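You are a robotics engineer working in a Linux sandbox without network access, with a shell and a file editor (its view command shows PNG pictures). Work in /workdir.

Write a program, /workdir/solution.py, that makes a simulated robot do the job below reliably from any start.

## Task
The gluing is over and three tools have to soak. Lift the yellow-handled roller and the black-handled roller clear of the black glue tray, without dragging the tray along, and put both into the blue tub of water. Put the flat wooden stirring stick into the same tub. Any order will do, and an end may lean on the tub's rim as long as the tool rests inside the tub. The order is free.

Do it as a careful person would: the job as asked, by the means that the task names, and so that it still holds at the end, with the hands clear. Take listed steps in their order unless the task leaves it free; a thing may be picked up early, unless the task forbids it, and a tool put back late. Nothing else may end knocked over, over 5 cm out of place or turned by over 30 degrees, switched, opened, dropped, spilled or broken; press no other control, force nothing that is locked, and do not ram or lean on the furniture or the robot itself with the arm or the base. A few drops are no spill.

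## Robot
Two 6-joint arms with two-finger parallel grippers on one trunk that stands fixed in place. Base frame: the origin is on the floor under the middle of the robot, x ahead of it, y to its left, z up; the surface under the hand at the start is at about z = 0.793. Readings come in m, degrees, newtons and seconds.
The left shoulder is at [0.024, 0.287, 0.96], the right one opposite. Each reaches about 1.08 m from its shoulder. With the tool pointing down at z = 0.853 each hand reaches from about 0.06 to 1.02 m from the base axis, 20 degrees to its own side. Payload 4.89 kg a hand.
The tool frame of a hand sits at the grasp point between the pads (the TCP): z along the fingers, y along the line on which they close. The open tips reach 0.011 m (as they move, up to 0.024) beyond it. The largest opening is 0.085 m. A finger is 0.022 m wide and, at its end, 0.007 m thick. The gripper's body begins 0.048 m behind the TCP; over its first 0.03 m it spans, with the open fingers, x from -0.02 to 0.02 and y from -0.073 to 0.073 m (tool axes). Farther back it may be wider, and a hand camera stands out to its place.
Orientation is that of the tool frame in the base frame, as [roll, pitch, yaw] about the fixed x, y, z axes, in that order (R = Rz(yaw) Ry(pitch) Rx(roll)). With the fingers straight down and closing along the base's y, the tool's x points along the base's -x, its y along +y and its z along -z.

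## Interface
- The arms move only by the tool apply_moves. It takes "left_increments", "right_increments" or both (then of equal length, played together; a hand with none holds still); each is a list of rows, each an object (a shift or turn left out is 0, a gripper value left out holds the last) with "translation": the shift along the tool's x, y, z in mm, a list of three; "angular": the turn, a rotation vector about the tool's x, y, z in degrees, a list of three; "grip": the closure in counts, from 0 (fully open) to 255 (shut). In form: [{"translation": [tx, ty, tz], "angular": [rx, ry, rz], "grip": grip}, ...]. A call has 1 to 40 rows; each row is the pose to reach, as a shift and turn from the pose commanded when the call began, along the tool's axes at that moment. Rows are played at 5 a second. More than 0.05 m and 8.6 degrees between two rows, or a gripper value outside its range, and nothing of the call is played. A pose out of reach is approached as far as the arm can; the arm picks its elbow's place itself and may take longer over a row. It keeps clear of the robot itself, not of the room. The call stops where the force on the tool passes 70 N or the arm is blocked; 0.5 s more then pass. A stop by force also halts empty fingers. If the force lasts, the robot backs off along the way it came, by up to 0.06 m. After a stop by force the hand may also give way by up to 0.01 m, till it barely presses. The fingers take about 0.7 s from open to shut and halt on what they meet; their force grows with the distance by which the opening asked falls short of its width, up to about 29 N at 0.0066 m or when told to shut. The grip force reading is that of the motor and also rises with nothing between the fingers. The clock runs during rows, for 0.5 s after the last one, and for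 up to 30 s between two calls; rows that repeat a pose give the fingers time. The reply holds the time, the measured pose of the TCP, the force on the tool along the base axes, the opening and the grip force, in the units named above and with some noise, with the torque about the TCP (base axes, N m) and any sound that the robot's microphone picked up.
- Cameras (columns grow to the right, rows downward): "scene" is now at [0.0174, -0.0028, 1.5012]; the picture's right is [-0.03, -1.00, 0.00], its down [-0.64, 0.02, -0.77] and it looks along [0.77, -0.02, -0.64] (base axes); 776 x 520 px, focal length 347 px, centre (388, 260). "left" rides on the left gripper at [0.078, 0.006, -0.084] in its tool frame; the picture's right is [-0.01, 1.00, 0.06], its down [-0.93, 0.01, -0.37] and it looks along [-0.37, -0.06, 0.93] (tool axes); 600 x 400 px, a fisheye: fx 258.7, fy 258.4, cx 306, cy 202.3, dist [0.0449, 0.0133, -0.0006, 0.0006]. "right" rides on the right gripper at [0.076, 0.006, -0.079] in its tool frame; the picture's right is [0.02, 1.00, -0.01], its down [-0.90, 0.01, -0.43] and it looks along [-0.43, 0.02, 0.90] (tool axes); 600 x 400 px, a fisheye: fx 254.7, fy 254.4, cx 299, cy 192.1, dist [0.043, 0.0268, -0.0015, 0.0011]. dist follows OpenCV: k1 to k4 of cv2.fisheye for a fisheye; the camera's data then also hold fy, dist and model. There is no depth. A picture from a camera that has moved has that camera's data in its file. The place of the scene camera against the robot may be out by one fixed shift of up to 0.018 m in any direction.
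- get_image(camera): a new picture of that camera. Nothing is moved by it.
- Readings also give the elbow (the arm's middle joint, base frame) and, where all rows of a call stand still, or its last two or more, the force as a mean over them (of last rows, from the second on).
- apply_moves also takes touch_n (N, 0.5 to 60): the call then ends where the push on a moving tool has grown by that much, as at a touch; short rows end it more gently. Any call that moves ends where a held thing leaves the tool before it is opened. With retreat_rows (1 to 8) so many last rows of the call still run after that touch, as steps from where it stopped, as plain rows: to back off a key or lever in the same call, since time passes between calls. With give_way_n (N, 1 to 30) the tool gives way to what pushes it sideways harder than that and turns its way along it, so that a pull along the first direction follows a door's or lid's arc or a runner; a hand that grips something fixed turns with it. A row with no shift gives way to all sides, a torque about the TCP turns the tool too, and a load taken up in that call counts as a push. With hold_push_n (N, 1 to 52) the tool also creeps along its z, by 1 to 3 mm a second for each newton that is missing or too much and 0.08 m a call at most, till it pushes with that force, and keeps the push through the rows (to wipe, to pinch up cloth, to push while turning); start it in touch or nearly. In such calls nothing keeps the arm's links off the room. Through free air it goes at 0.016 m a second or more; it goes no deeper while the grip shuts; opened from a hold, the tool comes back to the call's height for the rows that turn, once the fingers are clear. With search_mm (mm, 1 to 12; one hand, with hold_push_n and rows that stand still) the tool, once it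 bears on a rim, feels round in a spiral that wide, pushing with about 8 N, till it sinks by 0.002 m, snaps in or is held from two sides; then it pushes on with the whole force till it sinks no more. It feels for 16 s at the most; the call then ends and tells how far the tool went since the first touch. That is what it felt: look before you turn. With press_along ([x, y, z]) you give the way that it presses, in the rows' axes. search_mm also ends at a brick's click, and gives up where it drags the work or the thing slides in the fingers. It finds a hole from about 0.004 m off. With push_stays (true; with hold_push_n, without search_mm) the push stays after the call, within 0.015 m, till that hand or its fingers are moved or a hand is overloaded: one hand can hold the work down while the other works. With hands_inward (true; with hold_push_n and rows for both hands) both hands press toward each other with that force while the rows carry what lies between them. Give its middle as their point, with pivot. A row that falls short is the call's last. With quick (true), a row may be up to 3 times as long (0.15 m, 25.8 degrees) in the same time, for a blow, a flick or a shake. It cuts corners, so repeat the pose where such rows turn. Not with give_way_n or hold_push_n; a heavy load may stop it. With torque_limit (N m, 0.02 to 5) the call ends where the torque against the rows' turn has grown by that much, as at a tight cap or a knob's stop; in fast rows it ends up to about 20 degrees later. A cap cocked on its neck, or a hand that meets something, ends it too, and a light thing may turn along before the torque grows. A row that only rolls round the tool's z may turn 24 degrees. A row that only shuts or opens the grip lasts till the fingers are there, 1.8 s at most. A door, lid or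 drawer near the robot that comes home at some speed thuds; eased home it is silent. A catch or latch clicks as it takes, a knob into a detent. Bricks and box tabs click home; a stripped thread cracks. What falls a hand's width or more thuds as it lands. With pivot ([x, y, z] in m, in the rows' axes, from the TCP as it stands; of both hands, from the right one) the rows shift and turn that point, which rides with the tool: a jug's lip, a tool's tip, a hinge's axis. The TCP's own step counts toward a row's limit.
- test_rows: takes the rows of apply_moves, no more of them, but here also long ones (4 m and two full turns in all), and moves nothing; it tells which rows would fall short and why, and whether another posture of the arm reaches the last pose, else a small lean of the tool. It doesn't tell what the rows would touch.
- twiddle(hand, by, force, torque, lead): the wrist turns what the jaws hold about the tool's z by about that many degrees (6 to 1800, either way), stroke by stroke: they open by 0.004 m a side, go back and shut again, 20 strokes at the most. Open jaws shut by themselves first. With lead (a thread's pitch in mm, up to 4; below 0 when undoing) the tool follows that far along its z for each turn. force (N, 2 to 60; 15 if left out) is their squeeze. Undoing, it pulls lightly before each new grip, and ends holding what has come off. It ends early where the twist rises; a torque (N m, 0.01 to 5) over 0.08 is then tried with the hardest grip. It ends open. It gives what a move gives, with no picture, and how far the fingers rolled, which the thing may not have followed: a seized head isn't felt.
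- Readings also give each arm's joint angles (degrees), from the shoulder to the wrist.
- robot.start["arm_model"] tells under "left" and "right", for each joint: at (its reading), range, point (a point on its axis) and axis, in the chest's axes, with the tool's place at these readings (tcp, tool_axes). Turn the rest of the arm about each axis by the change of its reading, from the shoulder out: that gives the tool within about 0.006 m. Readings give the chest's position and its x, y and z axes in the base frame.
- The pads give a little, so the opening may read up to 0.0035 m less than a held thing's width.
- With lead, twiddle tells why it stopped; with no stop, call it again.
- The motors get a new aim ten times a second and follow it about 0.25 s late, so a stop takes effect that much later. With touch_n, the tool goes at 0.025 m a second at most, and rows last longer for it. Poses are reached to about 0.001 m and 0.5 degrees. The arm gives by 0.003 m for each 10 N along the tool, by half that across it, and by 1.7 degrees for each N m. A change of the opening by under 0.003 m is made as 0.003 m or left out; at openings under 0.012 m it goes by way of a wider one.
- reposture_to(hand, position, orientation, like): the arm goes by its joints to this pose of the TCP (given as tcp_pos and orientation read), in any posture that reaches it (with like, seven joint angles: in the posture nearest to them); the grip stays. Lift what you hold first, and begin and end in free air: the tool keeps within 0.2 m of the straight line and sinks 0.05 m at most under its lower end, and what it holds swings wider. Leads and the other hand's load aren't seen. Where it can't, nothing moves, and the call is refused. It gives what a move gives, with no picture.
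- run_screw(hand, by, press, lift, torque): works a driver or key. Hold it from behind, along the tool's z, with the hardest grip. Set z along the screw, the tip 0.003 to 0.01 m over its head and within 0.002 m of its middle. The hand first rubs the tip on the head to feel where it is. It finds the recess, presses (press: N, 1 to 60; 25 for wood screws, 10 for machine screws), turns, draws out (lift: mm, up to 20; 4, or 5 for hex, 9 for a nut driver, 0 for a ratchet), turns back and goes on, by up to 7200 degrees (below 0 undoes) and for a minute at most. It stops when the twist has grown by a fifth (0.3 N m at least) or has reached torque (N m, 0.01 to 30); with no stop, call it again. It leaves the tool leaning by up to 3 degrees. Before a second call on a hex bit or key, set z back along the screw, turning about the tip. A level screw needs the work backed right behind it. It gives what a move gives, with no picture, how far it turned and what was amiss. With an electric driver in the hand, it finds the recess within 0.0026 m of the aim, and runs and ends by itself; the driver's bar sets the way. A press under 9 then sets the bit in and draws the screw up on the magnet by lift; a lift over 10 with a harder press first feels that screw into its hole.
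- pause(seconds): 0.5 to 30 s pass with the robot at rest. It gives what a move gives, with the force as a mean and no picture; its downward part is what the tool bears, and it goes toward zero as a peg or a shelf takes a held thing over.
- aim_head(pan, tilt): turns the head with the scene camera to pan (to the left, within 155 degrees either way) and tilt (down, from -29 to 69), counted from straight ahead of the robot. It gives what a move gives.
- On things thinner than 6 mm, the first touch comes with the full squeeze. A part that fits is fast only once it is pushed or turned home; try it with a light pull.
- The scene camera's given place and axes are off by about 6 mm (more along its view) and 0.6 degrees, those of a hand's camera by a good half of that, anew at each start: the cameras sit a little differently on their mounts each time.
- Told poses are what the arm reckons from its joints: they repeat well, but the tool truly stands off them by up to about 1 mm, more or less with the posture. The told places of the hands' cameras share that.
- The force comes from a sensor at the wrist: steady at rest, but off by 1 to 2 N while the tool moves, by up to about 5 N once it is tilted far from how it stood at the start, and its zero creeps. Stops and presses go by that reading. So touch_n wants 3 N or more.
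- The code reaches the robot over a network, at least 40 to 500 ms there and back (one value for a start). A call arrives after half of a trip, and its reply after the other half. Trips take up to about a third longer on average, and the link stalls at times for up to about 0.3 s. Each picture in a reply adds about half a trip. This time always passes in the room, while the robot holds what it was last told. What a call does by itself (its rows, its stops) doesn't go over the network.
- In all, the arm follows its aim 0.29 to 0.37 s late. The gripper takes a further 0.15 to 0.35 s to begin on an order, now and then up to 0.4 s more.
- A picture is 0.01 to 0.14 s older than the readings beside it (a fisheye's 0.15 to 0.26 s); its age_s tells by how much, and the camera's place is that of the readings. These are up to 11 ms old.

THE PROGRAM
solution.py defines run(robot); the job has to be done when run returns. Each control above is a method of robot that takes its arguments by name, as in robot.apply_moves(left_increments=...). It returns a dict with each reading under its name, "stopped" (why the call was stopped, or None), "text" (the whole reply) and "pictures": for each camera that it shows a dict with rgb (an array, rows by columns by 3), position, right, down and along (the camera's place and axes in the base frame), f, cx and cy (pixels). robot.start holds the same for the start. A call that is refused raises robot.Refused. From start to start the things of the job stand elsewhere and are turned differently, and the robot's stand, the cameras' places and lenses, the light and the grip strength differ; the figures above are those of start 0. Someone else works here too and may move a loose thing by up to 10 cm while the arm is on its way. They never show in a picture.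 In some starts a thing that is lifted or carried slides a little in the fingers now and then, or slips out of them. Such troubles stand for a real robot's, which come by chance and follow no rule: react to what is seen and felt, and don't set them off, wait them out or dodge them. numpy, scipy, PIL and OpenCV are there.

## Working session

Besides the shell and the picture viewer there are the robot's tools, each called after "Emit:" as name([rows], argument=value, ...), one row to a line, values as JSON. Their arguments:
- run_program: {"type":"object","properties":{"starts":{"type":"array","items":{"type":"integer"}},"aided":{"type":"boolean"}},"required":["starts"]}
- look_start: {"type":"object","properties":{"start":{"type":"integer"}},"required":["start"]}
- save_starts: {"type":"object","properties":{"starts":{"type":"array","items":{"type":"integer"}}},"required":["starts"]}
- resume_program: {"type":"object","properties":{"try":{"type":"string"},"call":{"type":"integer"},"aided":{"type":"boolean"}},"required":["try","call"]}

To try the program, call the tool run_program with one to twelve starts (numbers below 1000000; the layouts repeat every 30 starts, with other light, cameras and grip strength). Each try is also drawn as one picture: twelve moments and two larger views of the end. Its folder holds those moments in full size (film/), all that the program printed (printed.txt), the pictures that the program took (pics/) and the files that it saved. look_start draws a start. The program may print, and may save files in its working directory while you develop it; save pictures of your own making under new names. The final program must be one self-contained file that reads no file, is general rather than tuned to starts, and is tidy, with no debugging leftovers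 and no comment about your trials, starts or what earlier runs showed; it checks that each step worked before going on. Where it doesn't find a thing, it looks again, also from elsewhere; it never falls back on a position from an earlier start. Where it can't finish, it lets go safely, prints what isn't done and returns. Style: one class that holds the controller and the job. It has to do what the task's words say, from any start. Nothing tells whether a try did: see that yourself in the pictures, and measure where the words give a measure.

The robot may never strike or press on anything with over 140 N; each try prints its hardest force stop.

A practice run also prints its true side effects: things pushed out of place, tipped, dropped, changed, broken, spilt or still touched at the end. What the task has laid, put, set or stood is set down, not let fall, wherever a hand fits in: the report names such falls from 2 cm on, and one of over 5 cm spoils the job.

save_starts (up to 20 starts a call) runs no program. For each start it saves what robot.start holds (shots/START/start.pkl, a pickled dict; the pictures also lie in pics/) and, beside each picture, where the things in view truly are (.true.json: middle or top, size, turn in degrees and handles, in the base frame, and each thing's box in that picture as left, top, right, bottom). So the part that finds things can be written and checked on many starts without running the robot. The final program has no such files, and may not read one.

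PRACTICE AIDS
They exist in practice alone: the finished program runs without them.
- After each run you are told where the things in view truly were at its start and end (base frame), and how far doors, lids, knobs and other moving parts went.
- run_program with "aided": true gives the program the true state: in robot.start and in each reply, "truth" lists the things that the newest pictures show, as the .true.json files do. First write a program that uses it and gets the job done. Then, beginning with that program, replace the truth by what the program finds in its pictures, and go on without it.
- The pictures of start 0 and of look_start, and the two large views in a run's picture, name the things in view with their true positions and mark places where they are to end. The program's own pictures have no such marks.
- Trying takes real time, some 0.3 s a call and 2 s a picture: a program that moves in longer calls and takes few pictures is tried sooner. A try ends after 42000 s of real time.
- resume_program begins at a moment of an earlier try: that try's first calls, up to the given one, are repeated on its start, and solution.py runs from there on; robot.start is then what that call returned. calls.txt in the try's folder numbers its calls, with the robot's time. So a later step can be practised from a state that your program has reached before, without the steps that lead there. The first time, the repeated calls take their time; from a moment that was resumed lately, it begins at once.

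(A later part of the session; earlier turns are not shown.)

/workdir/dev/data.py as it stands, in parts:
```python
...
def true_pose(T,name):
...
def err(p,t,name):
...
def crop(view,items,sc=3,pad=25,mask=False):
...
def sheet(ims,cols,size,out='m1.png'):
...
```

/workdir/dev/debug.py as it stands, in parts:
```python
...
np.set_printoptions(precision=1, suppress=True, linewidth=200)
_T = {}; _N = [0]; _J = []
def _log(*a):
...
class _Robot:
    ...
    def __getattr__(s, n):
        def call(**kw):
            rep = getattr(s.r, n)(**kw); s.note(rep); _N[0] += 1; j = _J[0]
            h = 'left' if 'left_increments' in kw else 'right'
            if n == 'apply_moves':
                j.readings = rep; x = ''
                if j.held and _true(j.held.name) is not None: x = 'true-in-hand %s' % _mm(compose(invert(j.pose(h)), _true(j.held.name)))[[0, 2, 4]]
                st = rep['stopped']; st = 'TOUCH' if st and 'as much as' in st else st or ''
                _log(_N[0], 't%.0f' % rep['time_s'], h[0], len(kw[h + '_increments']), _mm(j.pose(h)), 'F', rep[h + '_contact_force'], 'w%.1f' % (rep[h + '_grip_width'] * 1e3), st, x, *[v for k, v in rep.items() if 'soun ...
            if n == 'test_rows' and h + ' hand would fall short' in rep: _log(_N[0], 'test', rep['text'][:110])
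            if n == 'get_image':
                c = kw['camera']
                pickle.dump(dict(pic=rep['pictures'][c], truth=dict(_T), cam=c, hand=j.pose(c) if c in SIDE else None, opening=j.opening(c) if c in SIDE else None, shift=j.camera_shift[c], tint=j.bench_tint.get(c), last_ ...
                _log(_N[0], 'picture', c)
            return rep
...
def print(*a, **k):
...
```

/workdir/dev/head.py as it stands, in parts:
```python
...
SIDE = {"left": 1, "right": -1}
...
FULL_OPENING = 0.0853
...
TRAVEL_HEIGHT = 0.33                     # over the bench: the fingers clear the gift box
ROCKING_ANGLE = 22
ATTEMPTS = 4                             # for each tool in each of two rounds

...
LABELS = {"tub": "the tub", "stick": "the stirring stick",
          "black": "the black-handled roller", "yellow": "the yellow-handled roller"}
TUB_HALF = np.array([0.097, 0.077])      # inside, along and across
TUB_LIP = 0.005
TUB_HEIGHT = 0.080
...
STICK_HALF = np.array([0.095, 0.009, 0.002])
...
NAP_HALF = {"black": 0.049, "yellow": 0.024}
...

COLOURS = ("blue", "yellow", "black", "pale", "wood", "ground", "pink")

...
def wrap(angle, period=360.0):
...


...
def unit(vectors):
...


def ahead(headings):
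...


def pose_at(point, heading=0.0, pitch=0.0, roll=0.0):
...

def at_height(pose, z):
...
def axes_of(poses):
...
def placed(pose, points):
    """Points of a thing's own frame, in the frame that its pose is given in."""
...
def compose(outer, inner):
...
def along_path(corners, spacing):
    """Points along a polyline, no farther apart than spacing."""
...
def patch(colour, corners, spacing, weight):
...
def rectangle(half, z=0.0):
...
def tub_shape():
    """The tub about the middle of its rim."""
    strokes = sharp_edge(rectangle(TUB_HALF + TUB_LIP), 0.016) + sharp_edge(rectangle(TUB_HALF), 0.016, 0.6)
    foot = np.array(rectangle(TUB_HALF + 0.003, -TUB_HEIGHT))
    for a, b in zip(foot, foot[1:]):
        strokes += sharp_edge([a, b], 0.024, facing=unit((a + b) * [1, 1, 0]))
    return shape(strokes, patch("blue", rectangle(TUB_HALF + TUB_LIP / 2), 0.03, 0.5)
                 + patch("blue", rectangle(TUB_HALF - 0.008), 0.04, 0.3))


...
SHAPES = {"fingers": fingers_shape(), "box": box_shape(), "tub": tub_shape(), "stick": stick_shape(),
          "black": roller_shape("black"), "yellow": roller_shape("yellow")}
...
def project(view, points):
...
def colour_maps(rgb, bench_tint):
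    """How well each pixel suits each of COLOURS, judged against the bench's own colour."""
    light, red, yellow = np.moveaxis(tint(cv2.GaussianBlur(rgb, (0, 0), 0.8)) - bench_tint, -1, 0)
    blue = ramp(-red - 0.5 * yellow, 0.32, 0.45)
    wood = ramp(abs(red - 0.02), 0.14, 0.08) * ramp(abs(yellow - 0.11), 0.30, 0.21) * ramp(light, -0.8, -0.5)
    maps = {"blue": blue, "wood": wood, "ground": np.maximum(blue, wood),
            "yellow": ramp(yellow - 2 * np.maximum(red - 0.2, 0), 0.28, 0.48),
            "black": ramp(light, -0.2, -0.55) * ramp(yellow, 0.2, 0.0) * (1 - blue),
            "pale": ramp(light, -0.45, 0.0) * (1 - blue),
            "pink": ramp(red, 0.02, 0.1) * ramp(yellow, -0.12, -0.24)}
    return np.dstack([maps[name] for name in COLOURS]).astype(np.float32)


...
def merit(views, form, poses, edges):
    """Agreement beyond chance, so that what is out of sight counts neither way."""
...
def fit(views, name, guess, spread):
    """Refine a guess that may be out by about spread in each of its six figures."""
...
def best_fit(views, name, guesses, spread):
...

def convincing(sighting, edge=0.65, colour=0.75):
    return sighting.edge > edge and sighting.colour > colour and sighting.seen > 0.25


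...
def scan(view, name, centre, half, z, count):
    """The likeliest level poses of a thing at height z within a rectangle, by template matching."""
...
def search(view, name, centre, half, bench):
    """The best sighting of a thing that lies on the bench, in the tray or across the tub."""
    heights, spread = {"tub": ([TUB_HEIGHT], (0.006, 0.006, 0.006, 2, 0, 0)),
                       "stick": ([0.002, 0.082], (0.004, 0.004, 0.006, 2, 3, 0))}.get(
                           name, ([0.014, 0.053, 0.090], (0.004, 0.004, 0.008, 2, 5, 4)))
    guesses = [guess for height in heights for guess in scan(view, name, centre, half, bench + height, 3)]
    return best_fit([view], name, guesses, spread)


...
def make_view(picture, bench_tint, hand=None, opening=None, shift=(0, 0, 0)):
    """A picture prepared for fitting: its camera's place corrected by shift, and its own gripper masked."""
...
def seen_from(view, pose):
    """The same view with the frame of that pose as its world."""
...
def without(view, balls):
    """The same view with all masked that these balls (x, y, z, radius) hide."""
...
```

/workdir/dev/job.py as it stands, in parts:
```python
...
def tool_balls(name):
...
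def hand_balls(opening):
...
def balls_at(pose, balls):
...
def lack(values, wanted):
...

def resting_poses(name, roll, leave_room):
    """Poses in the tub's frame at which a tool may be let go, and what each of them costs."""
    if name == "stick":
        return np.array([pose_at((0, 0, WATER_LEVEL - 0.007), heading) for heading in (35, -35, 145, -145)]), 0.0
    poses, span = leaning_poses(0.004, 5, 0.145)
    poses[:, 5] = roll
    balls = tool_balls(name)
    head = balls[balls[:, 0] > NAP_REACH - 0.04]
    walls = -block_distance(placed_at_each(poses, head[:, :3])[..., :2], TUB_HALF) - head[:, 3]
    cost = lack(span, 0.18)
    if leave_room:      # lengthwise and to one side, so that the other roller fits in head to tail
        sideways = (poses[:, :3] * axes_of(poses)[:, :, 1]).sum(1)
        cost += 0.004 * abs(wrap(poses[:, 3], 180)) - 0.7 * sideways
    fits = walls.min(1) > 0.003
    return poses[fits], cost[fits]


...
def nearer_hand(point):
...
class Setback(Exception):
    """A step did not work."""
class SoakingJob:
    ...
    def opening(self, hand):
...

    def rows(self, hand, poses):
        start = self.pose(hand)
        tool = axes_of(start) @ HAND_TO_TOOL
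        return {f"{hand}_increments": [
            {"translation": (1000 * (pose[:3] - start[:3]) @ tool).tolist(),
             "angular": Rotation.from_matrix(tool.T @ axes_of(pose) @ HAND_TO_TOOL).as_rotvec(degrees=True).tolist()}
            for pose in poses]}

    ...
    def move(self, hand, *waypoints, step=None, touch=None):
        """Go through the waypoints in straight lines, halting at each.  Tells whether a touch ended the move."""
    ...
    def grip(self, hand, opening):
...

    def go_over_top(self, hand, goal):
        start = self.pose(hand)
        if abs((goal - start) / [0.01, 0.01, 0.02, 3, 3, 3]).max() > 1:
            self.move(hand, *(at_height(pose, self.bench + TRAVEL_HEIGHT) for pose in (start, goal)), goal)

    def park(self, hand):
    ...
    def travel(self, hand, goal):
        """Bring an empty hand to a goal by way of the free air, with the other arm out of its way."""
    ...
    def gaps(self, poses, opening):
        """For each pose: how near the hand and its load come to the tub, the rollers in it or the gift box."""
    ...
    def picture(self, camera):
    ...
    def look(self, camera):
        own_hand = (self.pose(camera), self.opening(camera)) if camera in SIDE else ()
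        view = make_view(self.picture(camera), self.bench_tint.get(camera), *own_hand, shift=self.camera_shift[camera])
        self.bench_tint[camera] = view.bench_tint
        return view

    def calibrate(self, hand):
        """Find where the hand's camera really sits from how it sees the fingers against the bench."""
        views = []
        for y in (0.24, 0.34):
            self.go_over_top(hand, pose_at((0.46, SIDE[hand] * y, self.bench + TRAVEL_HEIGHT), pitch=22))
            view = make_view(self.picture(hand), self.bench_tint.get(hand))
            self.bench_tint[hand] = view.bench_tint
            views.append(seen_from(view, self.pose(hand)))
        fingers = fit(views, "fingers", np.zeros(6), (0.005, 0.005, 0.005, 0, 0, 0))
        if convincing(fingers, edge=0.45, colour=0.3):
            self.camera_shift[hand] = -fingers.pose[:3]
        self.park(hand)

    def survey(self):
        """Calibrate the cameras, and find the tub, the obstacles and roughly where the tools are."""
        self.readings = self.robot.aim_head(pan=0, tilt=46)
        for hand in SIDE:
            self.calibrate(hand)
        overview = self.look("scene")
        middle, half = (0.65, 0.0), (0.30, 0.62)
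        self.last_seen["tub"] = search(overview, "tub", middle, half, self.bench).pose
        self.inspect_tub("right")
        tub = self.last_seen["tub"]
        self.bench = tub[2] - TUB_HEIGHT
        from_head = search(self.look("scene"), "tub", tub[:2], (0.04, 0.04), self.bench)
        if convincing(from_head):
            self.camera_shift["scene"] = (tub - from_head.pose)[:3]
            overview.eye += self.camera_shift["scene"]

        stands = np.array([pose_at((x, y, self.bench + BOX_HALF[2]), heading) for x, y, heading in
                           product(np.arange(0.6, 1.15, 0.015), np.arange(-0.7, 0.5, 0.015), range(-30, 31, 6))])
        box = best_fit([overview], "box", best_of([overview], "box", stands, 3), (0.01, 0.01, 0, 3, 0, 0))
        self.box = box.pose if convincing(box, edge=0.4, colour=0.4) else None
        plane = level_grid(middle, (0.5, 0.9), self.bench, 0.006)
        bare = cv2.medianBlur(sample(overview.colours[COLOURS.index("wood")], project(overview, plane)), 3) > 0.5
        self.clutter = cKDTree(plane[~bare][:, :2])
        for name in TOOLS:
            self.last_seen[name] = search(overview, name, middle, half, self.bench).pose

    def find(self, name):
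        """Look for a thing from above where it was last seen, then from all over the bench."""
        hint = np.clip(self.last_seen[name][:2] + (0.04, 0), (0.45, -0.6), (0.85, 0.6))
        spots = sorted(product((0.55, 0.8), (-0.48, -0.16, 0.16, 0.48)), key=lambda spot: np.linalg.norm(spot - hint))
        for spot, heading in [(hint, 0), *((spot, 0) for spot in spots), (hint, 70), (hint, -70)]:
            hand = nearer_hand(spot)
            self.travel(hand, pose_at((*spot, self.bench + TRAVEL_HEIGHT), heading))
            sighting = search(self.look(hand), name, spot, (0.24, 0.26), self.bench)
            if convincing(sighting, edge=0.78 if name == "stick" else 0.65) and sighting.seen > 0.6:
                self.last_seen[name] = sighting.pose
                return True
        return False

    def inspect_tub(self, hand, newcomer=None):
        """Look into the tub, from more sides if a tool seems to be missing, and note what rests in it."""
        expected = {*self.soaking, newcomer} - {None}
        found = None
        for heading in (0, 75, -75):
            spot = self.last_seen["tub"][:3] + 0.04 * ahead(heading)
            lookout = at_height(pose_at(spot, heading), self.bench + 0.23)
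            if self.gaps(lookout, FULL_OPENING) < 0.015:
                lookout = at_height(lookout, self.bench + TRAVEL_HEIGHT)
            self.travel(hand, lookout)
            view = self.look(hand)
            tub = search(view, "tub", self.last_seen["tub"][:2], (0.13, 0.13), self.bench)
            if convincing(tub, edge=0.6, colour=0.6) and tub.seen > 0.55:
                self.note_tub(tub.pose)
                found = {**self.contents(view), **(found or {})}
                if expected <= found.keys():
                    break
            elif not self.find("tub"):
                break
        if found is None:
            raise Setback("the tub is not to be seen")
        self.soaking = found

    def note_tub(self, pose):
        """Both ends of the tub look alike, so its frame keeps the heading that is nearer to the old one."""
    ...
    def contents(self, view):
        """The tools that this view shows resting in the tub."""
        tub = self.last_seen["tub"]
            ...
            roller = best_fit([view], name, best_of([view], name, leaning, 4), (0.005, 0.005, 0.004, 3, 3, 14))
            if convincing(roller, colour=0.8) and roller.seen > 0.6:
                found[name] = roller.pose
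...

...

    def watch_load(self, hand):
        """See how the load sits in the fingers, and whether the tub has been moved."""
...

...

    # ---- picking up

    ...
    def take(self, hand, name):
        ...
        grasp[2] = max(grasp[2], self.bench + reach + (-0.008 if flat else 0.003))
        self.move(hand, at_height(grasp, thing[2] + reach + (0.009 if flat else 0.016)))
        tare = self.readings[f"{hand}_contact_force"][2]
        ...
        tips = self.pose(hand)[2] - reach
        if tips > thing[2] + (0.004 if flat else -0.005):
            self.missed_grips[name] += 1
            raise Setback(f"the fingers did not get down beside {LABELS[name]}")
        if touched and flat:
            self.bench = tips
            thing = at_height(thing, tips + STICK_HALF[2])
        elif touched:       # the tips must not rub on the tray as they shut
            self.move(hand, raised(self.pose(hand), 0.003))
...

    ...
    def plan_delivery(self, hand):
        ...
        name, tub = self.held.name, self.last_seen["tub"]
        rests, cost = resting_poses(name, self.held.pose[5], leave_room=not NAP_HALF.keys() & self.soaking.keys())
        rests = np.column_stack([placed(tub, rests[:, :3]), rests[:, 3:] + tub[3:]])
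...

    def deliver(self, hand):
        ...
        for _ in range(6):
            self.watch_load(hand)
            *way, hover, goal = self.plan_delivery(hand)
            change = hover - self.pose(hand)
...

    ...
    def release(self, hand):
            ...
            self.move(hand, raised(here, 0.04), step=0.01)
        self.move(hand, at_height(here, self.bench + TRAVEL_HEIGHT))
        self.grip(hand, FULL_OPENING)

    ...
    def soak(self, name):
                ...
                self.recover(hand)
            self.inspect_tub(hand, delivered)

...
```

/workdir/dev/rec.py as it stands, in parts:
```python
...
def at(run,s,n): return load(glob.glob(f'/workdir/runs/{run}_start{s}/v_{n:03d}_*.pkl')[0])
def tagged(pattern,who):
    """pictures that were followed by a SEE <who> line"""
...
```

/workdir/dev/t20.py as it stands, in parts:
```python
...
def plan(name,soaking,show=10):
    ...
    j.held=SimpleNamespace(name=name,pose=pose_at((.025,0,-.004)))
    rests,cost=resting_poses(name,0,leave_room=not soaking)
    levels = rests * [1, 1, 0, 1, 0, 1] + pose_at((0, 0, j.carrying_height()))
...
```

View /workdir/dev/m1.png

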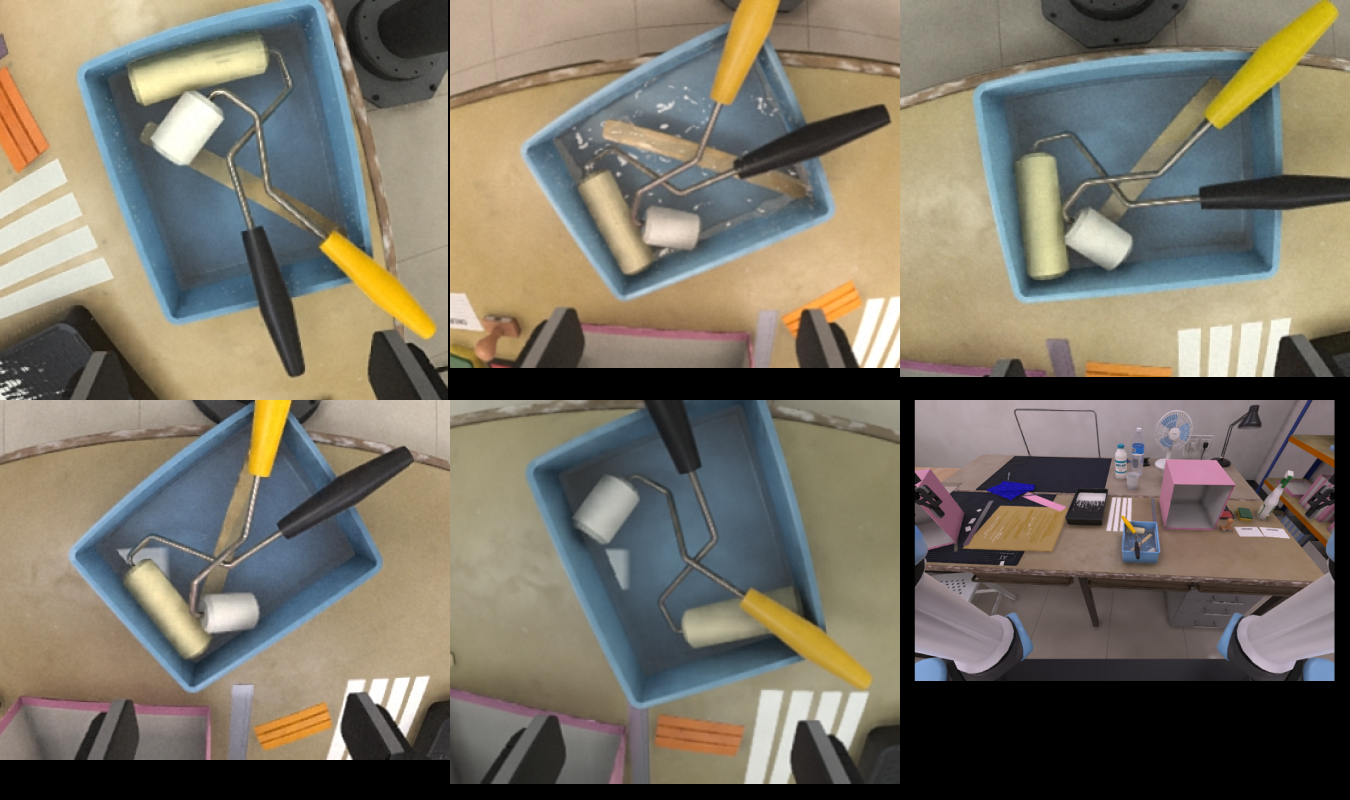

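```bash
cd /workdir/dev; python3 - <<'E'
h=open('head.py').read(); j=open('job.py').read()
def rep(t,a,b):
    assert t.count(a)==1,(t.count(a),a); return t.replace(a,b)
h=rep(h,'''ROCKING_ANGLE = 22
''','''TRAVEL_REACH = 0.79                      # from the shoulder, at that height
ROCKING_ANGLE = 22
''')
h=rep(h,'''def convincing(sighting, edge=0.65, colour=0.75):
    return sighting.edge > edge and sighting.colour > colour and sighting.seen > 0.25''','''def convincing(sighting, edge=0.65, colour=0.75, seen=0.25):
    return sighting.edge > edge and sighting.colour > colour and sighting.seen > seen''')
h=rep(h,'''    heights, spread = {"tub": ([TUB_HEIGHT], (0.006, 0.006, 0.006, 2, 0, 0)),
                       "stick": ([0.002, 0.082], (0.004, 0.004, 0.006, 2, 3, 0))}.get(
                           name, ([0.014, 0.053, 0.090], (0.004, 0.004, 0.008, 2, 5, 4)))
    guesses = [guess for height in heights for guess in scan(view, name, centre, half, bench + height, 3)]
''','''    if name == "tub":
        heights, count, spread = TUB_HEIGHT + np.linspace(-0.016, 0.016, 5), 1, (0.003, 0.003, 0.004, 1.5, 0, 0)
    elif name == "stick":
        heights, count, spread = (0.002, 0.082), 3, (0.004, 0.004, 0.006, 2, 3, 0)
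    else:
        heights, count, spread = (0.014, 0.053, 0.090), 3, (0.004, 0.004, 0.008, 2, 5, 4)
    guesses = [guess for height in heights for guess in scan(view, name, centre, half, bench + height, count)]
''')

j=rep(j,'''def resting_poses(name, roll, leave_room):
    """Poses in the tub's frame at which a tool may be let go, and what each of them costs."""''','''def resting_poses(name, roll, soaking):
    """Poses in the tub's frame at which a tool may be let go, and what each of them costs."""''')
j=rep(j,'''    if leave_room:      # lengthwise and to one side, so that the other roller fits in head to tail
        sideways = (poses[:, :3] * axes_of(poses)[:, :, 1]).sum(1)
        cost += 0.004 * abs(wrap(poses[:, 3], 180)) - 0.7 * sideways
''','''    neighbour = soaking.get("black", soaking.get("yellow"))
    if neighbour is None:       # lengthwise and to one side, so that the other roller fits in head to tail
        sideways = (poses[:, :3] * axes_of(poses)[:, :, 1]).sum(1)
        cost += 0.004 * abs(wrap(poses[:, 3], 180)) - 0.7 * sideways
    else:
        cost += 0.0006 * lack(abs(wrap(poses[:, 3] - neighbour[3])), 135)
''')
j=rep(j,'leave_room=not NAP_HALF.keys() & self.soaking.keys())','self.soaking)')
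j=rep(j,'''    def rows(self, hand, poses):''','''    def joints(self, hand):
        """Where the arm's joints are, from the shoulder to the wrist."""
        model = self.robot.start["arm_model"][hand]
        points = np.array(model["point"], float)
        turns = np.subtract(self.readings[f"{hand}_joint angles"], model["at"])[:, None] * model["axis"]
        for index in reversed(range(len(points))):
            turn = Rotation.from_rotvec(turns[index], degrees=True)
            points[index:] = turn.apply(points[index:] - points[index]) + points[index]
        return points @ self.readings["chest axes"] + self.readings["chest position"]

    def rows(self, hand, poses):''')
j=rep(j,'''    def go_over_top(self, hand, goal):
        start = self.pose(hand)
        if abs((goal - start) / [0.01, 0.01, 0.02, 3, 3, 3]).max() > 1:
            self.move(hand, *(at_height(pose, self.bench + TRAVEL_HEIGHT) for pose in (start, goal)), goal)
''','''    def overhead(self, hand, pose):
        """The upright hand in the free air over a pose, drawn in where the arm is too short for that."""
        arm = pose[:2] - self.joints(hand)[0, :2]
        spot = pose[:2] - unit(arm) * max(0, np.linalg.norm(arm) - TRAVEL_REACH)
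        return pose_at((*spot, self.bench + TRAVEL_HEIGHT), pose[3])

    def go_over_top(self, hand, goal):
        start = self.pose(hand)
        if abs((goal - start) / [0.01, 0.01, 0.02, 3, 3, 3]).max() > 1:
            self.move(hand, self.overhead(hand, start), self.overhead(hand, goal), goal)
''')
j=rep(j,'''        own_hand = (self.pose(camera), self.opening(camera)) if camera in SIDE else ()
        view = make_view(self.picture(camera), self.bench_tint.get(camera), *own_hand, shift=self.camera_shift[camera])
        self.bench_tint[camera] = view.bench_tint
        return view
''','''        """A new view, with the robot's own hands masked."""
        own_hand = (self.pose(camera), self.opening(camera)) if camera in SIDE else ()
        view = make_view(self.picture(camera), self.bench_tint.get(camera), *own_hand, shift=self.camera_shift[camera])
        self.bench_tint[camera] = view.bench_tint
        return view if own_hand else without(view, np.vstack([self.arm_balls(hand) for hand in SIDE]))

    def arm_balls(self, hand):
        pose = self.pose(hand)
        corners = [(*point, 0.07) for point in (*self.joints(hand)[3:6], placed(pose, (0, 0, 0.25)))]
        return np.vstack([along_path(corners, 0.04), balls_at(pose, hand_balls(self.opening(hand)))])
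''')
j=rep(j,'''            self.go_over_top(hand, pose_at((0.46, SIDE[hand] * y, self.bench + TRAVEL_HEIGHT), pitch=22))''','''            self.move(hand, pose_at((0.46, SIDE[hand] * y, self.bench + TRAVEL_HEIGHT), pitch=22))''')
j=rep(j,'self.inspect_tub("right")','self.inspect_tub()')
j=rep(j,'''            self.travel(hand, pose_at((*spot, self.bench + TRAVEL_HEIGHT), heading))''','''            self.travel(hand, self.overhead(hand, pose_at((*spot, 0), heading)))''')
j=rep(j,'''edge=0.78 if name == "stick" else 0.65) and sighting.seen > 0.6:''','''edge=0.78 if name == "stick" else 0.65, seen=0.4 if name == "tub" else 0.6):''')
j=rep(j,'def inspect_tub(self, hand, newcomer=None):','def inspect_tub(self, newcomer=None):')
j=rep(j,'''            lookout = at_height(pose_at(spot, heading), self.bench + 0.23)
            if self.gaps(lookout, FULL_OPENING) < 0.015:
                lookout = at_height(lookout, self.bench + TRAVEL_HEIGHT)
''','''            hand = nearer_hand(spot)
            lookout = at_height(pose_at(spot, heading), self.bench + 0.23)
            if self.gaps(lookout, FULL_OPENING) < 0.015:
                lookout = self.overhead(hand, lookout)
''')
j=rep(j,'if convincing(tub, edge=0.6, colour=0.6) and tub.seen > 0.55:','if convincing(tub, edge=0.65, colour=0.6, seen=0.4):')
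j=rep(j,'if convincing(roller, colour=0.8) and roller.seen > 0.6:','if convincing(roller, colour=0.8, seen=0.6):')
a=j.index('    def watch_load'); b=j.index('    # ---- picking up')
j=j[:a]+'''    def watch_load(self, hand, view):
        """See how the load sits in the fingers by now."""
        name = self.held.name
        guesses = [compose(pose_at((0, 0, 0), pitch=sag), self.held.pose) for sag in (0, 7, 14)]
        spread = (0.003, 0.0007, 0.003, 0.7, 2.5, 0) if name == "stick" else (0.003, 0.0007, 0.0012, 0.7, 2.5, 2)
        load = best_fit([seen_from(view, self.pose(hand))], name, guesses, spread)
        if not convincing(load, edge=0.35, colour=0.5, seen=0.1):
            raise Setback(f"{LABELS[name]} is not to be seen in the fingers")
        self.held.pose = load.pose

    def watch_tub(self, hand, view):
        """See whether the tub has been moved, as far as the arm and its load leave it in sight."""
        load = balls_at(compose(self.pose(hand), self.held.pose), tool_balls(self.held.name))
        views = [without(view, load), without(self.look("scene"), load)]
        known = self.last_seen["tub"]
        guesses = [known, *scan(views[1], "tub", known[:2], (0.14, 0.14), known[2], 2)]
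        sightings = [fit(views, "tub", guess, (0.004, 0.004, 0, 2, 0, 0)) for guess in guesses]
        unmoved, tub = sightings[0], max(sightings, key=lambda sighting: sighting.merit)
        if convincing(tub, edge=0.7):
            if np.linalg.norm((tub.pose - known)[:2]) > 0.007 or abs(wrap(tub.pose[3] - known[3], 180)) > 3:
                self.note_tub(tub.pose)
        elif unmoved.seen > 0.3 and not convincing(unmoved, edge=0.5, colour=0.6):
            raise Setback("the tub is not where it was seen")

'''+j[b:]
j=rep(j,'''            self.watch_load(hand)
''','''            view = self.look(hand)
            self.watch_load(hand, view)
            self.watch_tub(hand, view)
''')
j=rep(j,'''        self.move(hand, at_height(here, self.bench + TRAVEL_HEIGHT))
        self.grip(hand, FULL_OPENING)''','''        self.move(hand, self.overhead(hand, here))
        self.grip(hand, FULL_OPENING)''')
j=rep(j,'self.inspect_tub(hand, delivered)','self.inspect_tub(delivered)')
j=rep(j,'''        if tips > thing[2] + (0.004 if flat else -0.005):''','''        if tips > thing[2] + (0.010 if flat else -0.005):''')
j=rep(j,'''thing[2] + reach + (0.009 if flat else 0.016)))''','''thing[2] + reach + (0.013 if flat else 0.016)))''')
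j=rep(j,'''        if touched and flat:
            self.bench = tips
            thing = at_height(thing, tips + STICK_HALF[2])
''','''        if flat:
            thing = at_height(thing, tips + STICK_HALF[2])
''')
j=rep(j,'''            self.missed_grips[name] += 1
            raise

''','''            self.missed_grips[name] += 1
            raise
        if flat:
            self.bench = tips

''')
open('head.py','w').write(h); open('job.py','w').write(j)
d=open('debug.py').read()
d=rep(d,"_log(_N[0], 'picture', c)","_log(_N[0], 'picture', c, 'wall %.0f' % (time.time() - _T0))")
d=rep(d,"_T = {};","_T0 = time.time(); _T = {};")
d=rep(d,"st = 'TOUCH' if st and 'as much as' in st else st or ''","st = 'TOUCH' if st and 'as much as' in st else st or ''\n                st += ' '.join(k + ':' + str(v) for k, v in rep.items() if 'out of reach' in k)")
open('debug.py','w').write(d)
E
sed -i 's/leave_room=not soaking/soaking=soaking/' t20.py
cat > t22.py <<'E'
from rec import *
from multiprocessing import Pool
np.set_printoptions(precision=1,suppress=True,linewidth=170)
def one(f):
    d=load(f); t=true_pose(d.truth,'tub'); out=[]
    for db in (-.01,.002,.012):
        t0=time.process_time(); s=search(d.view,'tub',t[:2]+(.015,-.01),(.13,.13),t[2]-.08+db)
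        out.append([*err(s.pose,t,'tub')[:4],s.edge*100,s.colour*100,s.seen*100,time.process_time()-t0])
    return out
F=list(tagged('0*','inspect_tub')); F=F[::2]+[f for f in F[1::2] if 'start0/' in f or 'start7/' in f]
R=np.array(Pool(2).map(one,F)); print(len(F),R.min((0,1)),R.max((0,1)))
for f,r in zip(F,R):
    if abs(r[:,2]).max()>3: print(f,r)
E
time python3 t22.py; ls -l --time-style=full-iso ../runs/010_start*/log.txt | cut -c30-; python3 t20.py | tail -n 10 | head -5
```

```text
26 [-4.1 -3.1 -8.2 -1.4 85.9 81.9 50.6  0.7] [ 3.7  3.2  1.1  0.6 97.9 99.2 70.3  1. ]
/workdir/runs/010_start0/v_014_right.pkl [[ 1.5  2.9 -8.1 -0.4 90.3 95.5 61.   0.9]
 [ 1.5  2.9 -7.9 -0.5 90.5 95.4 61.   0.8]
 [ 1.4  2.9 -7.9 -0.5 90.5 95.4 61.   0.9]]
/workdir/runs/010_start0/v_049_right.pkl [[ 1.8  3.2 -8.2 -0.5 90.7 95.8 64.9  0.8]
 [ 1.7  3.2 -7.9 -0.5 90.7 95.7 64.9  0.8]
 [-0.8  0.1 -1.  -0.4 97.4 90.6 63.4  0.8]]
/workdir/runs/010_start0/v_083_right.pkl [[ 1.9  3.1 -8.1 -0.6 89.9 95.8 65.5  0.8]
 [ 1.8  3.1 -8.  -0.6 90.  95.7 65.4  0.8]
 [-0.9  0.3 -0.9 -0.4 97.6 90.5 63.4  0.8]]
/workdir/runs/010_start16/v_080_left.pkl [[-4.1  2.3 -7.3 -0.1 87.5 95.4 70.3  0.9]
 [-2.5 -0.5 -1.1  0.1 90.  93.1 70.3  0.9]
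 [-2.5 -0.5 -1.   0.1 90.  92.7 70.3  0.9]]
/workdir/runs/010_start4/v_049_right.pkl [[ 3.7 -3.  -8.   0.3 90.3 99.1 70.3  0.9]
 [ 3.7 -3.1 -8.   0.3 90.3 99.1 70.3  0.8]
 [-0.7 -1.7 -1.5  0.5 97.2 96.5 67.5  0.9]]
/workdir/runs/010_start7/v_049_right.pkl [[ 1.7  2.2 -7.6 -0.1 92.2 98.  70.3  0.9]
 [ 1.6  2.1 -7.6 -0.1 92.2 98.  70.3  0.9]
 [ 1.6  2.2 -7.5 -0.1 92.2 98.  70.3  0.9]]
/workdir/runs/010_start0/v_032_right.pkl [[ 1.4  3.1 -7.9 -0.5 90.6 95.5 63.4  0.8]
 [ 1.4  3.  -7.8 -0.5 90.6 95.5 63.4  0.8]
 [-0.9  0.3 -1.1 -0.5 97.4 90.4 62.5  0.9]]
/workdir/runs/010_start0/v_066_right.pkl [[ 1.8  3.  -7.7 -0.5 90.3 95.8 63.8  0.9]
 [ 1.8  3.  -7.6 -0.5 90.3 95.5 63.8  0.9]
 [-0.8  0.1 -0.7 -0.5 97.8 90.7 62.5  0.9]]
9 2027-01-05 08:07:05.361344209 +0000 ../runs/010_start0/log.txt
6 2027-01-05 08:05:36.946934782 +0000 ../runs/010_start12/log.txt
1 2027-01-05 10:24:28.852997641 +0000 ../runs/010_start16/log.txt
8 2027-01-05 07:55:53.777962113 +0000 ../runs/010_start17/log.txt
2 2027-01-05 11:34:33.512607462 +0000 ../runs/010_start4/log.txt
6 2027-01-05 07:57:14.959460183 +0000 ../runs/010_start5/log.txt
3 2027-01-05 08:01:27.127027562 +0000 ../runs/010_start7/log.txt
3 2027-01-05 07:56:49.837876369 +0000 ../runs/010_start9/log.txt
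yellow [108.2 -71.1  12.5 170.   16.9   0. ] nap [-68. -40.] cost 0.012 gap 7.8 tot 0.014
yellow [ 110.   -24.4   13.  -175.    17.1    0. ] nap [-68. -40.] cost 0.014 gap 9.0 tot 0.014
yellow [110.  -55.6  13.  175.   17.1   0. ] nap [-68. -40.] cost 0.014 gap 9.4 tot 0.014
yellow [ 110.7  -40.    13.2 -180.    17.2    0. ] nap [-68. -40.] cost 0.015 gap 9.1 tot 0.015
yellow [ 108.2   -8.9   12.5 -170.    16.9    0. ] nap [-68. -40.] cost 0.012 gap 7.7 tot 0.016
real	0m38.247s
user	1m10.104s
sys	0m0.286s
```

```bash
cd /workdir/dev; cat > t23.py <<'E'
from rec import *
np.set_printoptions(precision=1,suppress=True,linewidth=170)
ims=[]
for s,n in [(0,14),(7,49),(16,80)]:
    d=at('010',s,n); t=true_pose(d.truth,'tub')
    for h in np.linspace(-.016,.016,5):
        g=scan(d.view,'tub',t[:2],(.13,.13),t[2]+h,1)[0]; f=fit([d.view],'tub',g,(0.003, 0.003, 0.004, 1.5, 0, 0))
        print(s,err(g,t,'tub')[:4],err(f.pose,t,'tub')[:4],'m%.3f e%.2f c%.2f s%.2f'%(f.merit,f.edge,f.colour,f.seen), 'sharp %.3f'%merit([d.view],SHAPES['tub'],f.pose[None],'sharp')[0])
        if s!=16 and h in(-.008,0): ims.append(crop(d.view,[('tub',f.pose)],3,mask=True))
sheet(ims,2,(650,600))
E
python3 t23.py; ls -l --time-style=full-iso ../runs/010_start4/pics/*.png | awk '{print substr($7,1,8), $9}' | sed 's/..\/runs.*pics.//' | paste -sd' '; grep -i -c "thud\|splash" ../runs/010_start*/log.txt
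```

```text
0 [  6.   2. -16.   0.] [ 1.5  2.9 -8.  -0.4] m0.790 e0.90 c0.95 s0.61 sharp 0.808
0 [ 2.  0. -8.  0.] [ 1.5  2.9 -7.9 -0.5] m0.790 e0.90 c0.95 s0.61 sharp 0.808
0 [-2.  0.  0.  0.] [-0.7 -0.1 -1.7 -0.5] m0.771 e0.97 c0.91 s0.59 sharp 0.812
0 [-8.  4.  8. -2.] [-0.7 -0.  -1.2 -0.7] m0.765 e0.97 c0.90 s0.59 sharp 0.811
0 [-12.   4.  16.  -2.] [-0.7  0.2 -0.9 -0.7] m0.761 e0.97 c0.90 s0.59 sharp 0.810
7 [  2.   2. -16.   1.] [ 1.6  2.2 -7.8 -0.1] m0.926 e0.92 c0.98 s0.70 sharp 0.959
7 [ 2.  0. -8.  1.] [ 1.6  2.2 -7.6 -0.1] m0.926 e0.92 c0.98 s0.70 sharp 0.959
7 [0. 0. 0. 1.] [ 1.6  2.2 -7.5 -0.1] m0.926 e0.92 c0.98 s0.70 sharp 0.959
7 [-8.  2.  8. -1.] [ 1.3  2.2 -7.3 -0.2] m0.925 e0.92 c0.98 s0.70 sharp 0.956
7 [-34. -10.  16. -87.] [-34.  -12.3  22.  -89.7] m0.502 e0.74 c0.95 s0.46 sharp 0.515
16 [  2.  -2. -16.   1.] [-4.1  2.4 -7.3 -0.1] m0.873 e0.88 c0.95 s0.70 sharp 0.956
16 [ 0.  0. -8. -1.] [-2.6 -0.5 -1.1  0.2] m0.872 e0.90 c0.93 s0.70 sharp 1.033
16 [-4. -2.  0.  1.] [-2.5 -0.5 -0.9  0.2] m0.866 e0.90 c0.92 s0.70 sharp 1.033
16 [-6.  0.  8.  1.] [-2.6 -0.5 -0.9  0.1] m0.866 e0.90 c0.92 s0.70 sharp 1.032
16 [-20.  -4.  16.  -1.] [-2.7 -0.5 -0.7  0.1] m0.861 e0.90 c0.92 s0.70 sharp 1.031
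00:00:00 000_left.png 00:00:00 000_right.png 00:00:00 000_scene.png 00:00:00 003_left.png 00:00:00 006_left.png 00:00:00 010_right.png 00:00:00 012_right.png 00:00:00 015_scene.png 00:00:00 018_right.png 00:00:00 019_scene.png 00:00:00 022_right.png 00:00:00 026_right.png 00:00:00 028_right.png 00:00:00 032_right.png 00:00:00 045_right.png 00:00:00 046_scene.png 00:00:00 050_right.png 00:00:00 051_scene.png 00:00:00 064_right.png 00:00:00 068_left.png 00:00:00 072_left.png 00:00:00 074_left.png 00:00:00 077_left.png 00:00:00 084_left.png 00:00:00 085_scene.png 00:00:00 089_left.png 00:00:00 090_scene.png 00:00:00 102_left.png 00:00:00 104_left.png 00:00:00 108_left.png 00:00:00 110_left.png 00:00:00 113_left.png 00:00:00 119_left.png 00:00:00 120_scene.png 00:00:00 123_left.png 00:00:00 124_scene.png 00:00:00 135_left.png 00:00:00 137_left.png 00:00:00 140_left.png 00:00:00 142_left.png 00:00:00 146_left.png 00:00:00 152_left.png 00:00:00 153_scene.png 00:00:00 156_left.png 00:00:00 157_scene.png 00:00:00 168_left.png
../runs/010_start0/log.txt:0
../runs/010_start12/log.txt:0
../runs/010_start16/log.txt:0
../runs/010_start17/log.txt:0
../runs/010_start4/log.txt:0
../runs/010_start5/log.txt:0
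../runs/010_start7/log.txt:0
../runs/010_start9/log.txt:0
```

View /workdir/dev/m1.png

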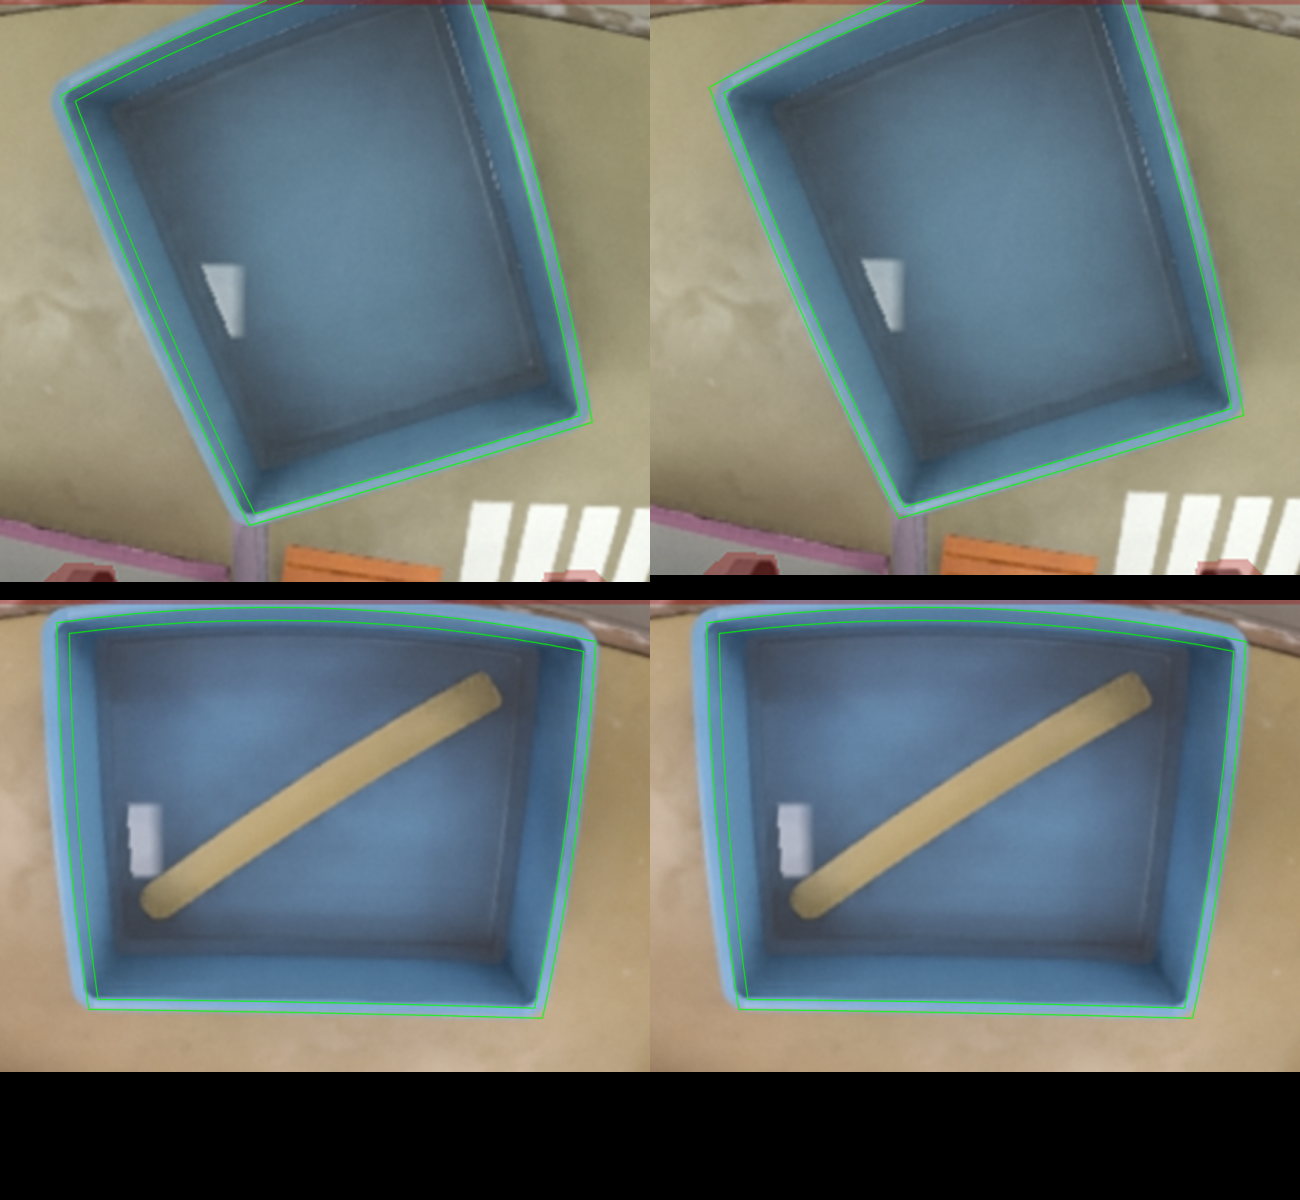

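```bash
cd /workdir/dev; python3 - <<'E'
h=open('head.py').read(); j=open('job.py').read()
def rep(t,a,b):
    assert t.count(a)==1,(t.count(a),a); return t.replace(a,b)
h=rep(h,'COLOURS = ("blue", "yellow",','COLOURS = ("blue", "not blue", "yellow",')
h=rep(h,'maps = {"blue": blue, "wood": wood,','maps = {"blue": blue, "not blue": 1 - blue, "wood": wood,')
h=rep(h,'''0.03, 0.5)
                 + patch("blue", rectangle(TUB_HALF - 0.008), 0.04, 0.3))''','''0.03, 0.35)
                 + patch("blue", rectangle(TUB_HALF - 0.008), 0.04, 0.35)
                 + patch("not blue", rectangle(TUB_HALF + TUB_LIP * 1.4), 0.03, 0.25))''')
j=rep(j,'+ 0.04 * ahead(heading)','+ 0.01 * ahead(heading)')
j=rep(j,'self.bench + 0.23)','self.bench + 0.25)')
j=rep(j,'if convincing(from_head):','if convincing(from_head, colour=0.6):')
j=rep(j,'if convincing(tub, edge=0.7):','if convincing(tub, edge=0.7, colour=0.65):')
open('head.py','w').write(h); open('job.py','w').write(j)
E
python3 t22.py; python3 t19.py | cut -c1-120 | awk 'NR%2==0'; cat > t24.py <<'E'
from rec import *
ims=[]
for run,s in [('009',1),('010',4),('010',16)]:
  for f in (list(tagged(f'{run}_start{s}','inspect_tub'))*2)[:4]:
    d=load(f)
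    v=d.view; px=np.column_stack(project(v,placed(true_pose(d.truth,'tub'),rectangle(TUB_HALF)))); lo=np.maximum(px.min(0)-20,0).astype(int); hi=(px.max(0)+20).astype(int)
    ims.append(v.rgb[lo[1]:hi[1],lo[0]:hi[0],::-1].astype(np.uint8))
sheet(ims,4,(380,330))
E
python3 t24.py
```

```text
26 [-2.6 -1.6 -1.7 -1.3 86.1 86.7 50.6  0.8] [ 0.1  1.1  1.2  0.6 97.9 98.3 70.3  1.2]
1/53 s   2  -1 m0.67 e0.86 c0.87 s0.58 | stale  26  -1 m0.27 e0.42 c0.69 s0.55 | scan   2  -1 m0.66 e0.87 c0.87 s0.58 | 
1/84 b   3  -0 m0.48 e0.85 c0.81 s0.46 | stale  77   5 m-0.15 e-0.12 c0.41 s0.41 | scan   2  -0 m0.48 e0.85 c0.81 s0.46
1/114 y   2   1 m0.41 e0.83 c0.71 s0.45 | stale  86  -2 m-0.16 e-0.04 c0.39 s0.53 | scan   2   1 m0.41 e0.83 c0.71 s0.45
0/103 b   7   0 m0.21 e0.80 c0.76 s0.24 | stale  56 -12 m-0.03 e0.10 c0.41 s0.24 | scan  48  -5 m0.22 e0.54 c0.68 s0.39
0/133 y   6  -1 m0.41 e0.75 c0.74 s0.49 | stale  99  -3 m0.14 e0.35 c0.60 s0.45 | scan   6  -1 m0.41 e0.74 c0.75 s0.48
12/38 s   1   0 m0.69 e0.91 c0.88 s0.58 | stale  35   4 m0.37 e0.55 c0.69 s0.59 | scan   1   0 m0.69 e0.91 c0.88 s0.58 |
12/69 b   2  -1 m0.34 e0.85 c0.77 s0.36 | stale  59   7 m0.08 e0.27 c0.53 s0.52 | scan   0   0 m0.34 e0.83 c0.76 s0.37
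12/99 y   2   0 m0.12 e0.66 c0.68 s0.19 | stale  59   3 m0.00 e0.22 c0.42 s0.48 | scan  36  17 m0.12 e0.37 c0.58 s0.41
12/128 y   2   0 m0.12 e0.69 c0.71 s0.17 | stale  71  -2 m-0.06 e0.23 c0.30 s0.55 | scan  33  15 m0.14 e0.46 c0.57 s0.39
12/136 y   1   0 m0.19 e0.72 c0.64 s0.28 | stale  50 -11 m-0.01 e0.03 c0.61 s0.19 | scan 113  75 m0.02 e0.32 c0.43 s0.16
16/38 s   2   0 m0.67 e0.92 c0.90 s0.53 | stale  57   5 m0.07 e0.27 c0.52 s0.50 | scan   2   0 m0.67 e0.92 c0.91 s0.52 |
16/69 b   2   0 m0.32 e0.91 c0.87 s0.28 | stale  59   1 m0.29 e0.60 c0.66 s0.46 | scan  58   1 m0.31 e0.60 c0.71 s0.46
16/99 y   1   0 m0.41 e0.81 c0.77 s0.44 | stale  59  -0 m0.31 e0.75 c0.68 s0.39 | scan   1   0 m0.41 e0.81 c0.77 s0.44
4/38 s   1   1 m0.67 e0.90 c0.86 s0.59 | stale  55   2 m0.31 e0.47 c0.67 s0.58 | scan   1   1 m0.67 e0.90 c0.86 s0.59 | 
4/69 b   1   1 m0.37 e0.82 c0.77 s0.39 | stale  60   9 m0.02 e0.17 c0.52 s0.56 | scan   5   1 m0.34 e0.71 c0.77 s0.41
4/99 y   0  -1 m0.20 e0.83 c0.72 s0.24 | stale  77  -2 m0.03 e0.29 c0.41 s0.51 | scan  23  10 m0.18 e0.51 c0.66 s0.38
4/128 y   3   0 m0.22 e0.80 c0.75 s0.27 | stale  83  -5 m0.08 e0.34 c0.44 s0.61 | scan  41   0 m0.23 e0.43 c0.69 s0.50
7/38 s   2  -0 m0.63 e0.93 c0.90 s0.48 | stale  74   1 m0.15 e0.39 c0.57 s0.46 | scan   2  -0 m0.63 e0.93 c0.90 s0.48 | 
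7/69 b   3  -1 m0.45 e0.93 c0.83 s0.40 | stale  76   6 m0.19 e0.49 c0.53 s0.50 | scan   3  -0 m0.45 e0.92 c0.82 s0.41
7/99 y   3   0 m0.43 e0.90 c0.76 s0.42 | stale  46  -1 m0.27 e0.57 c0.62 s0.49 | scan   3   0 m0.43 e0.90 c0.76 s0.42
```

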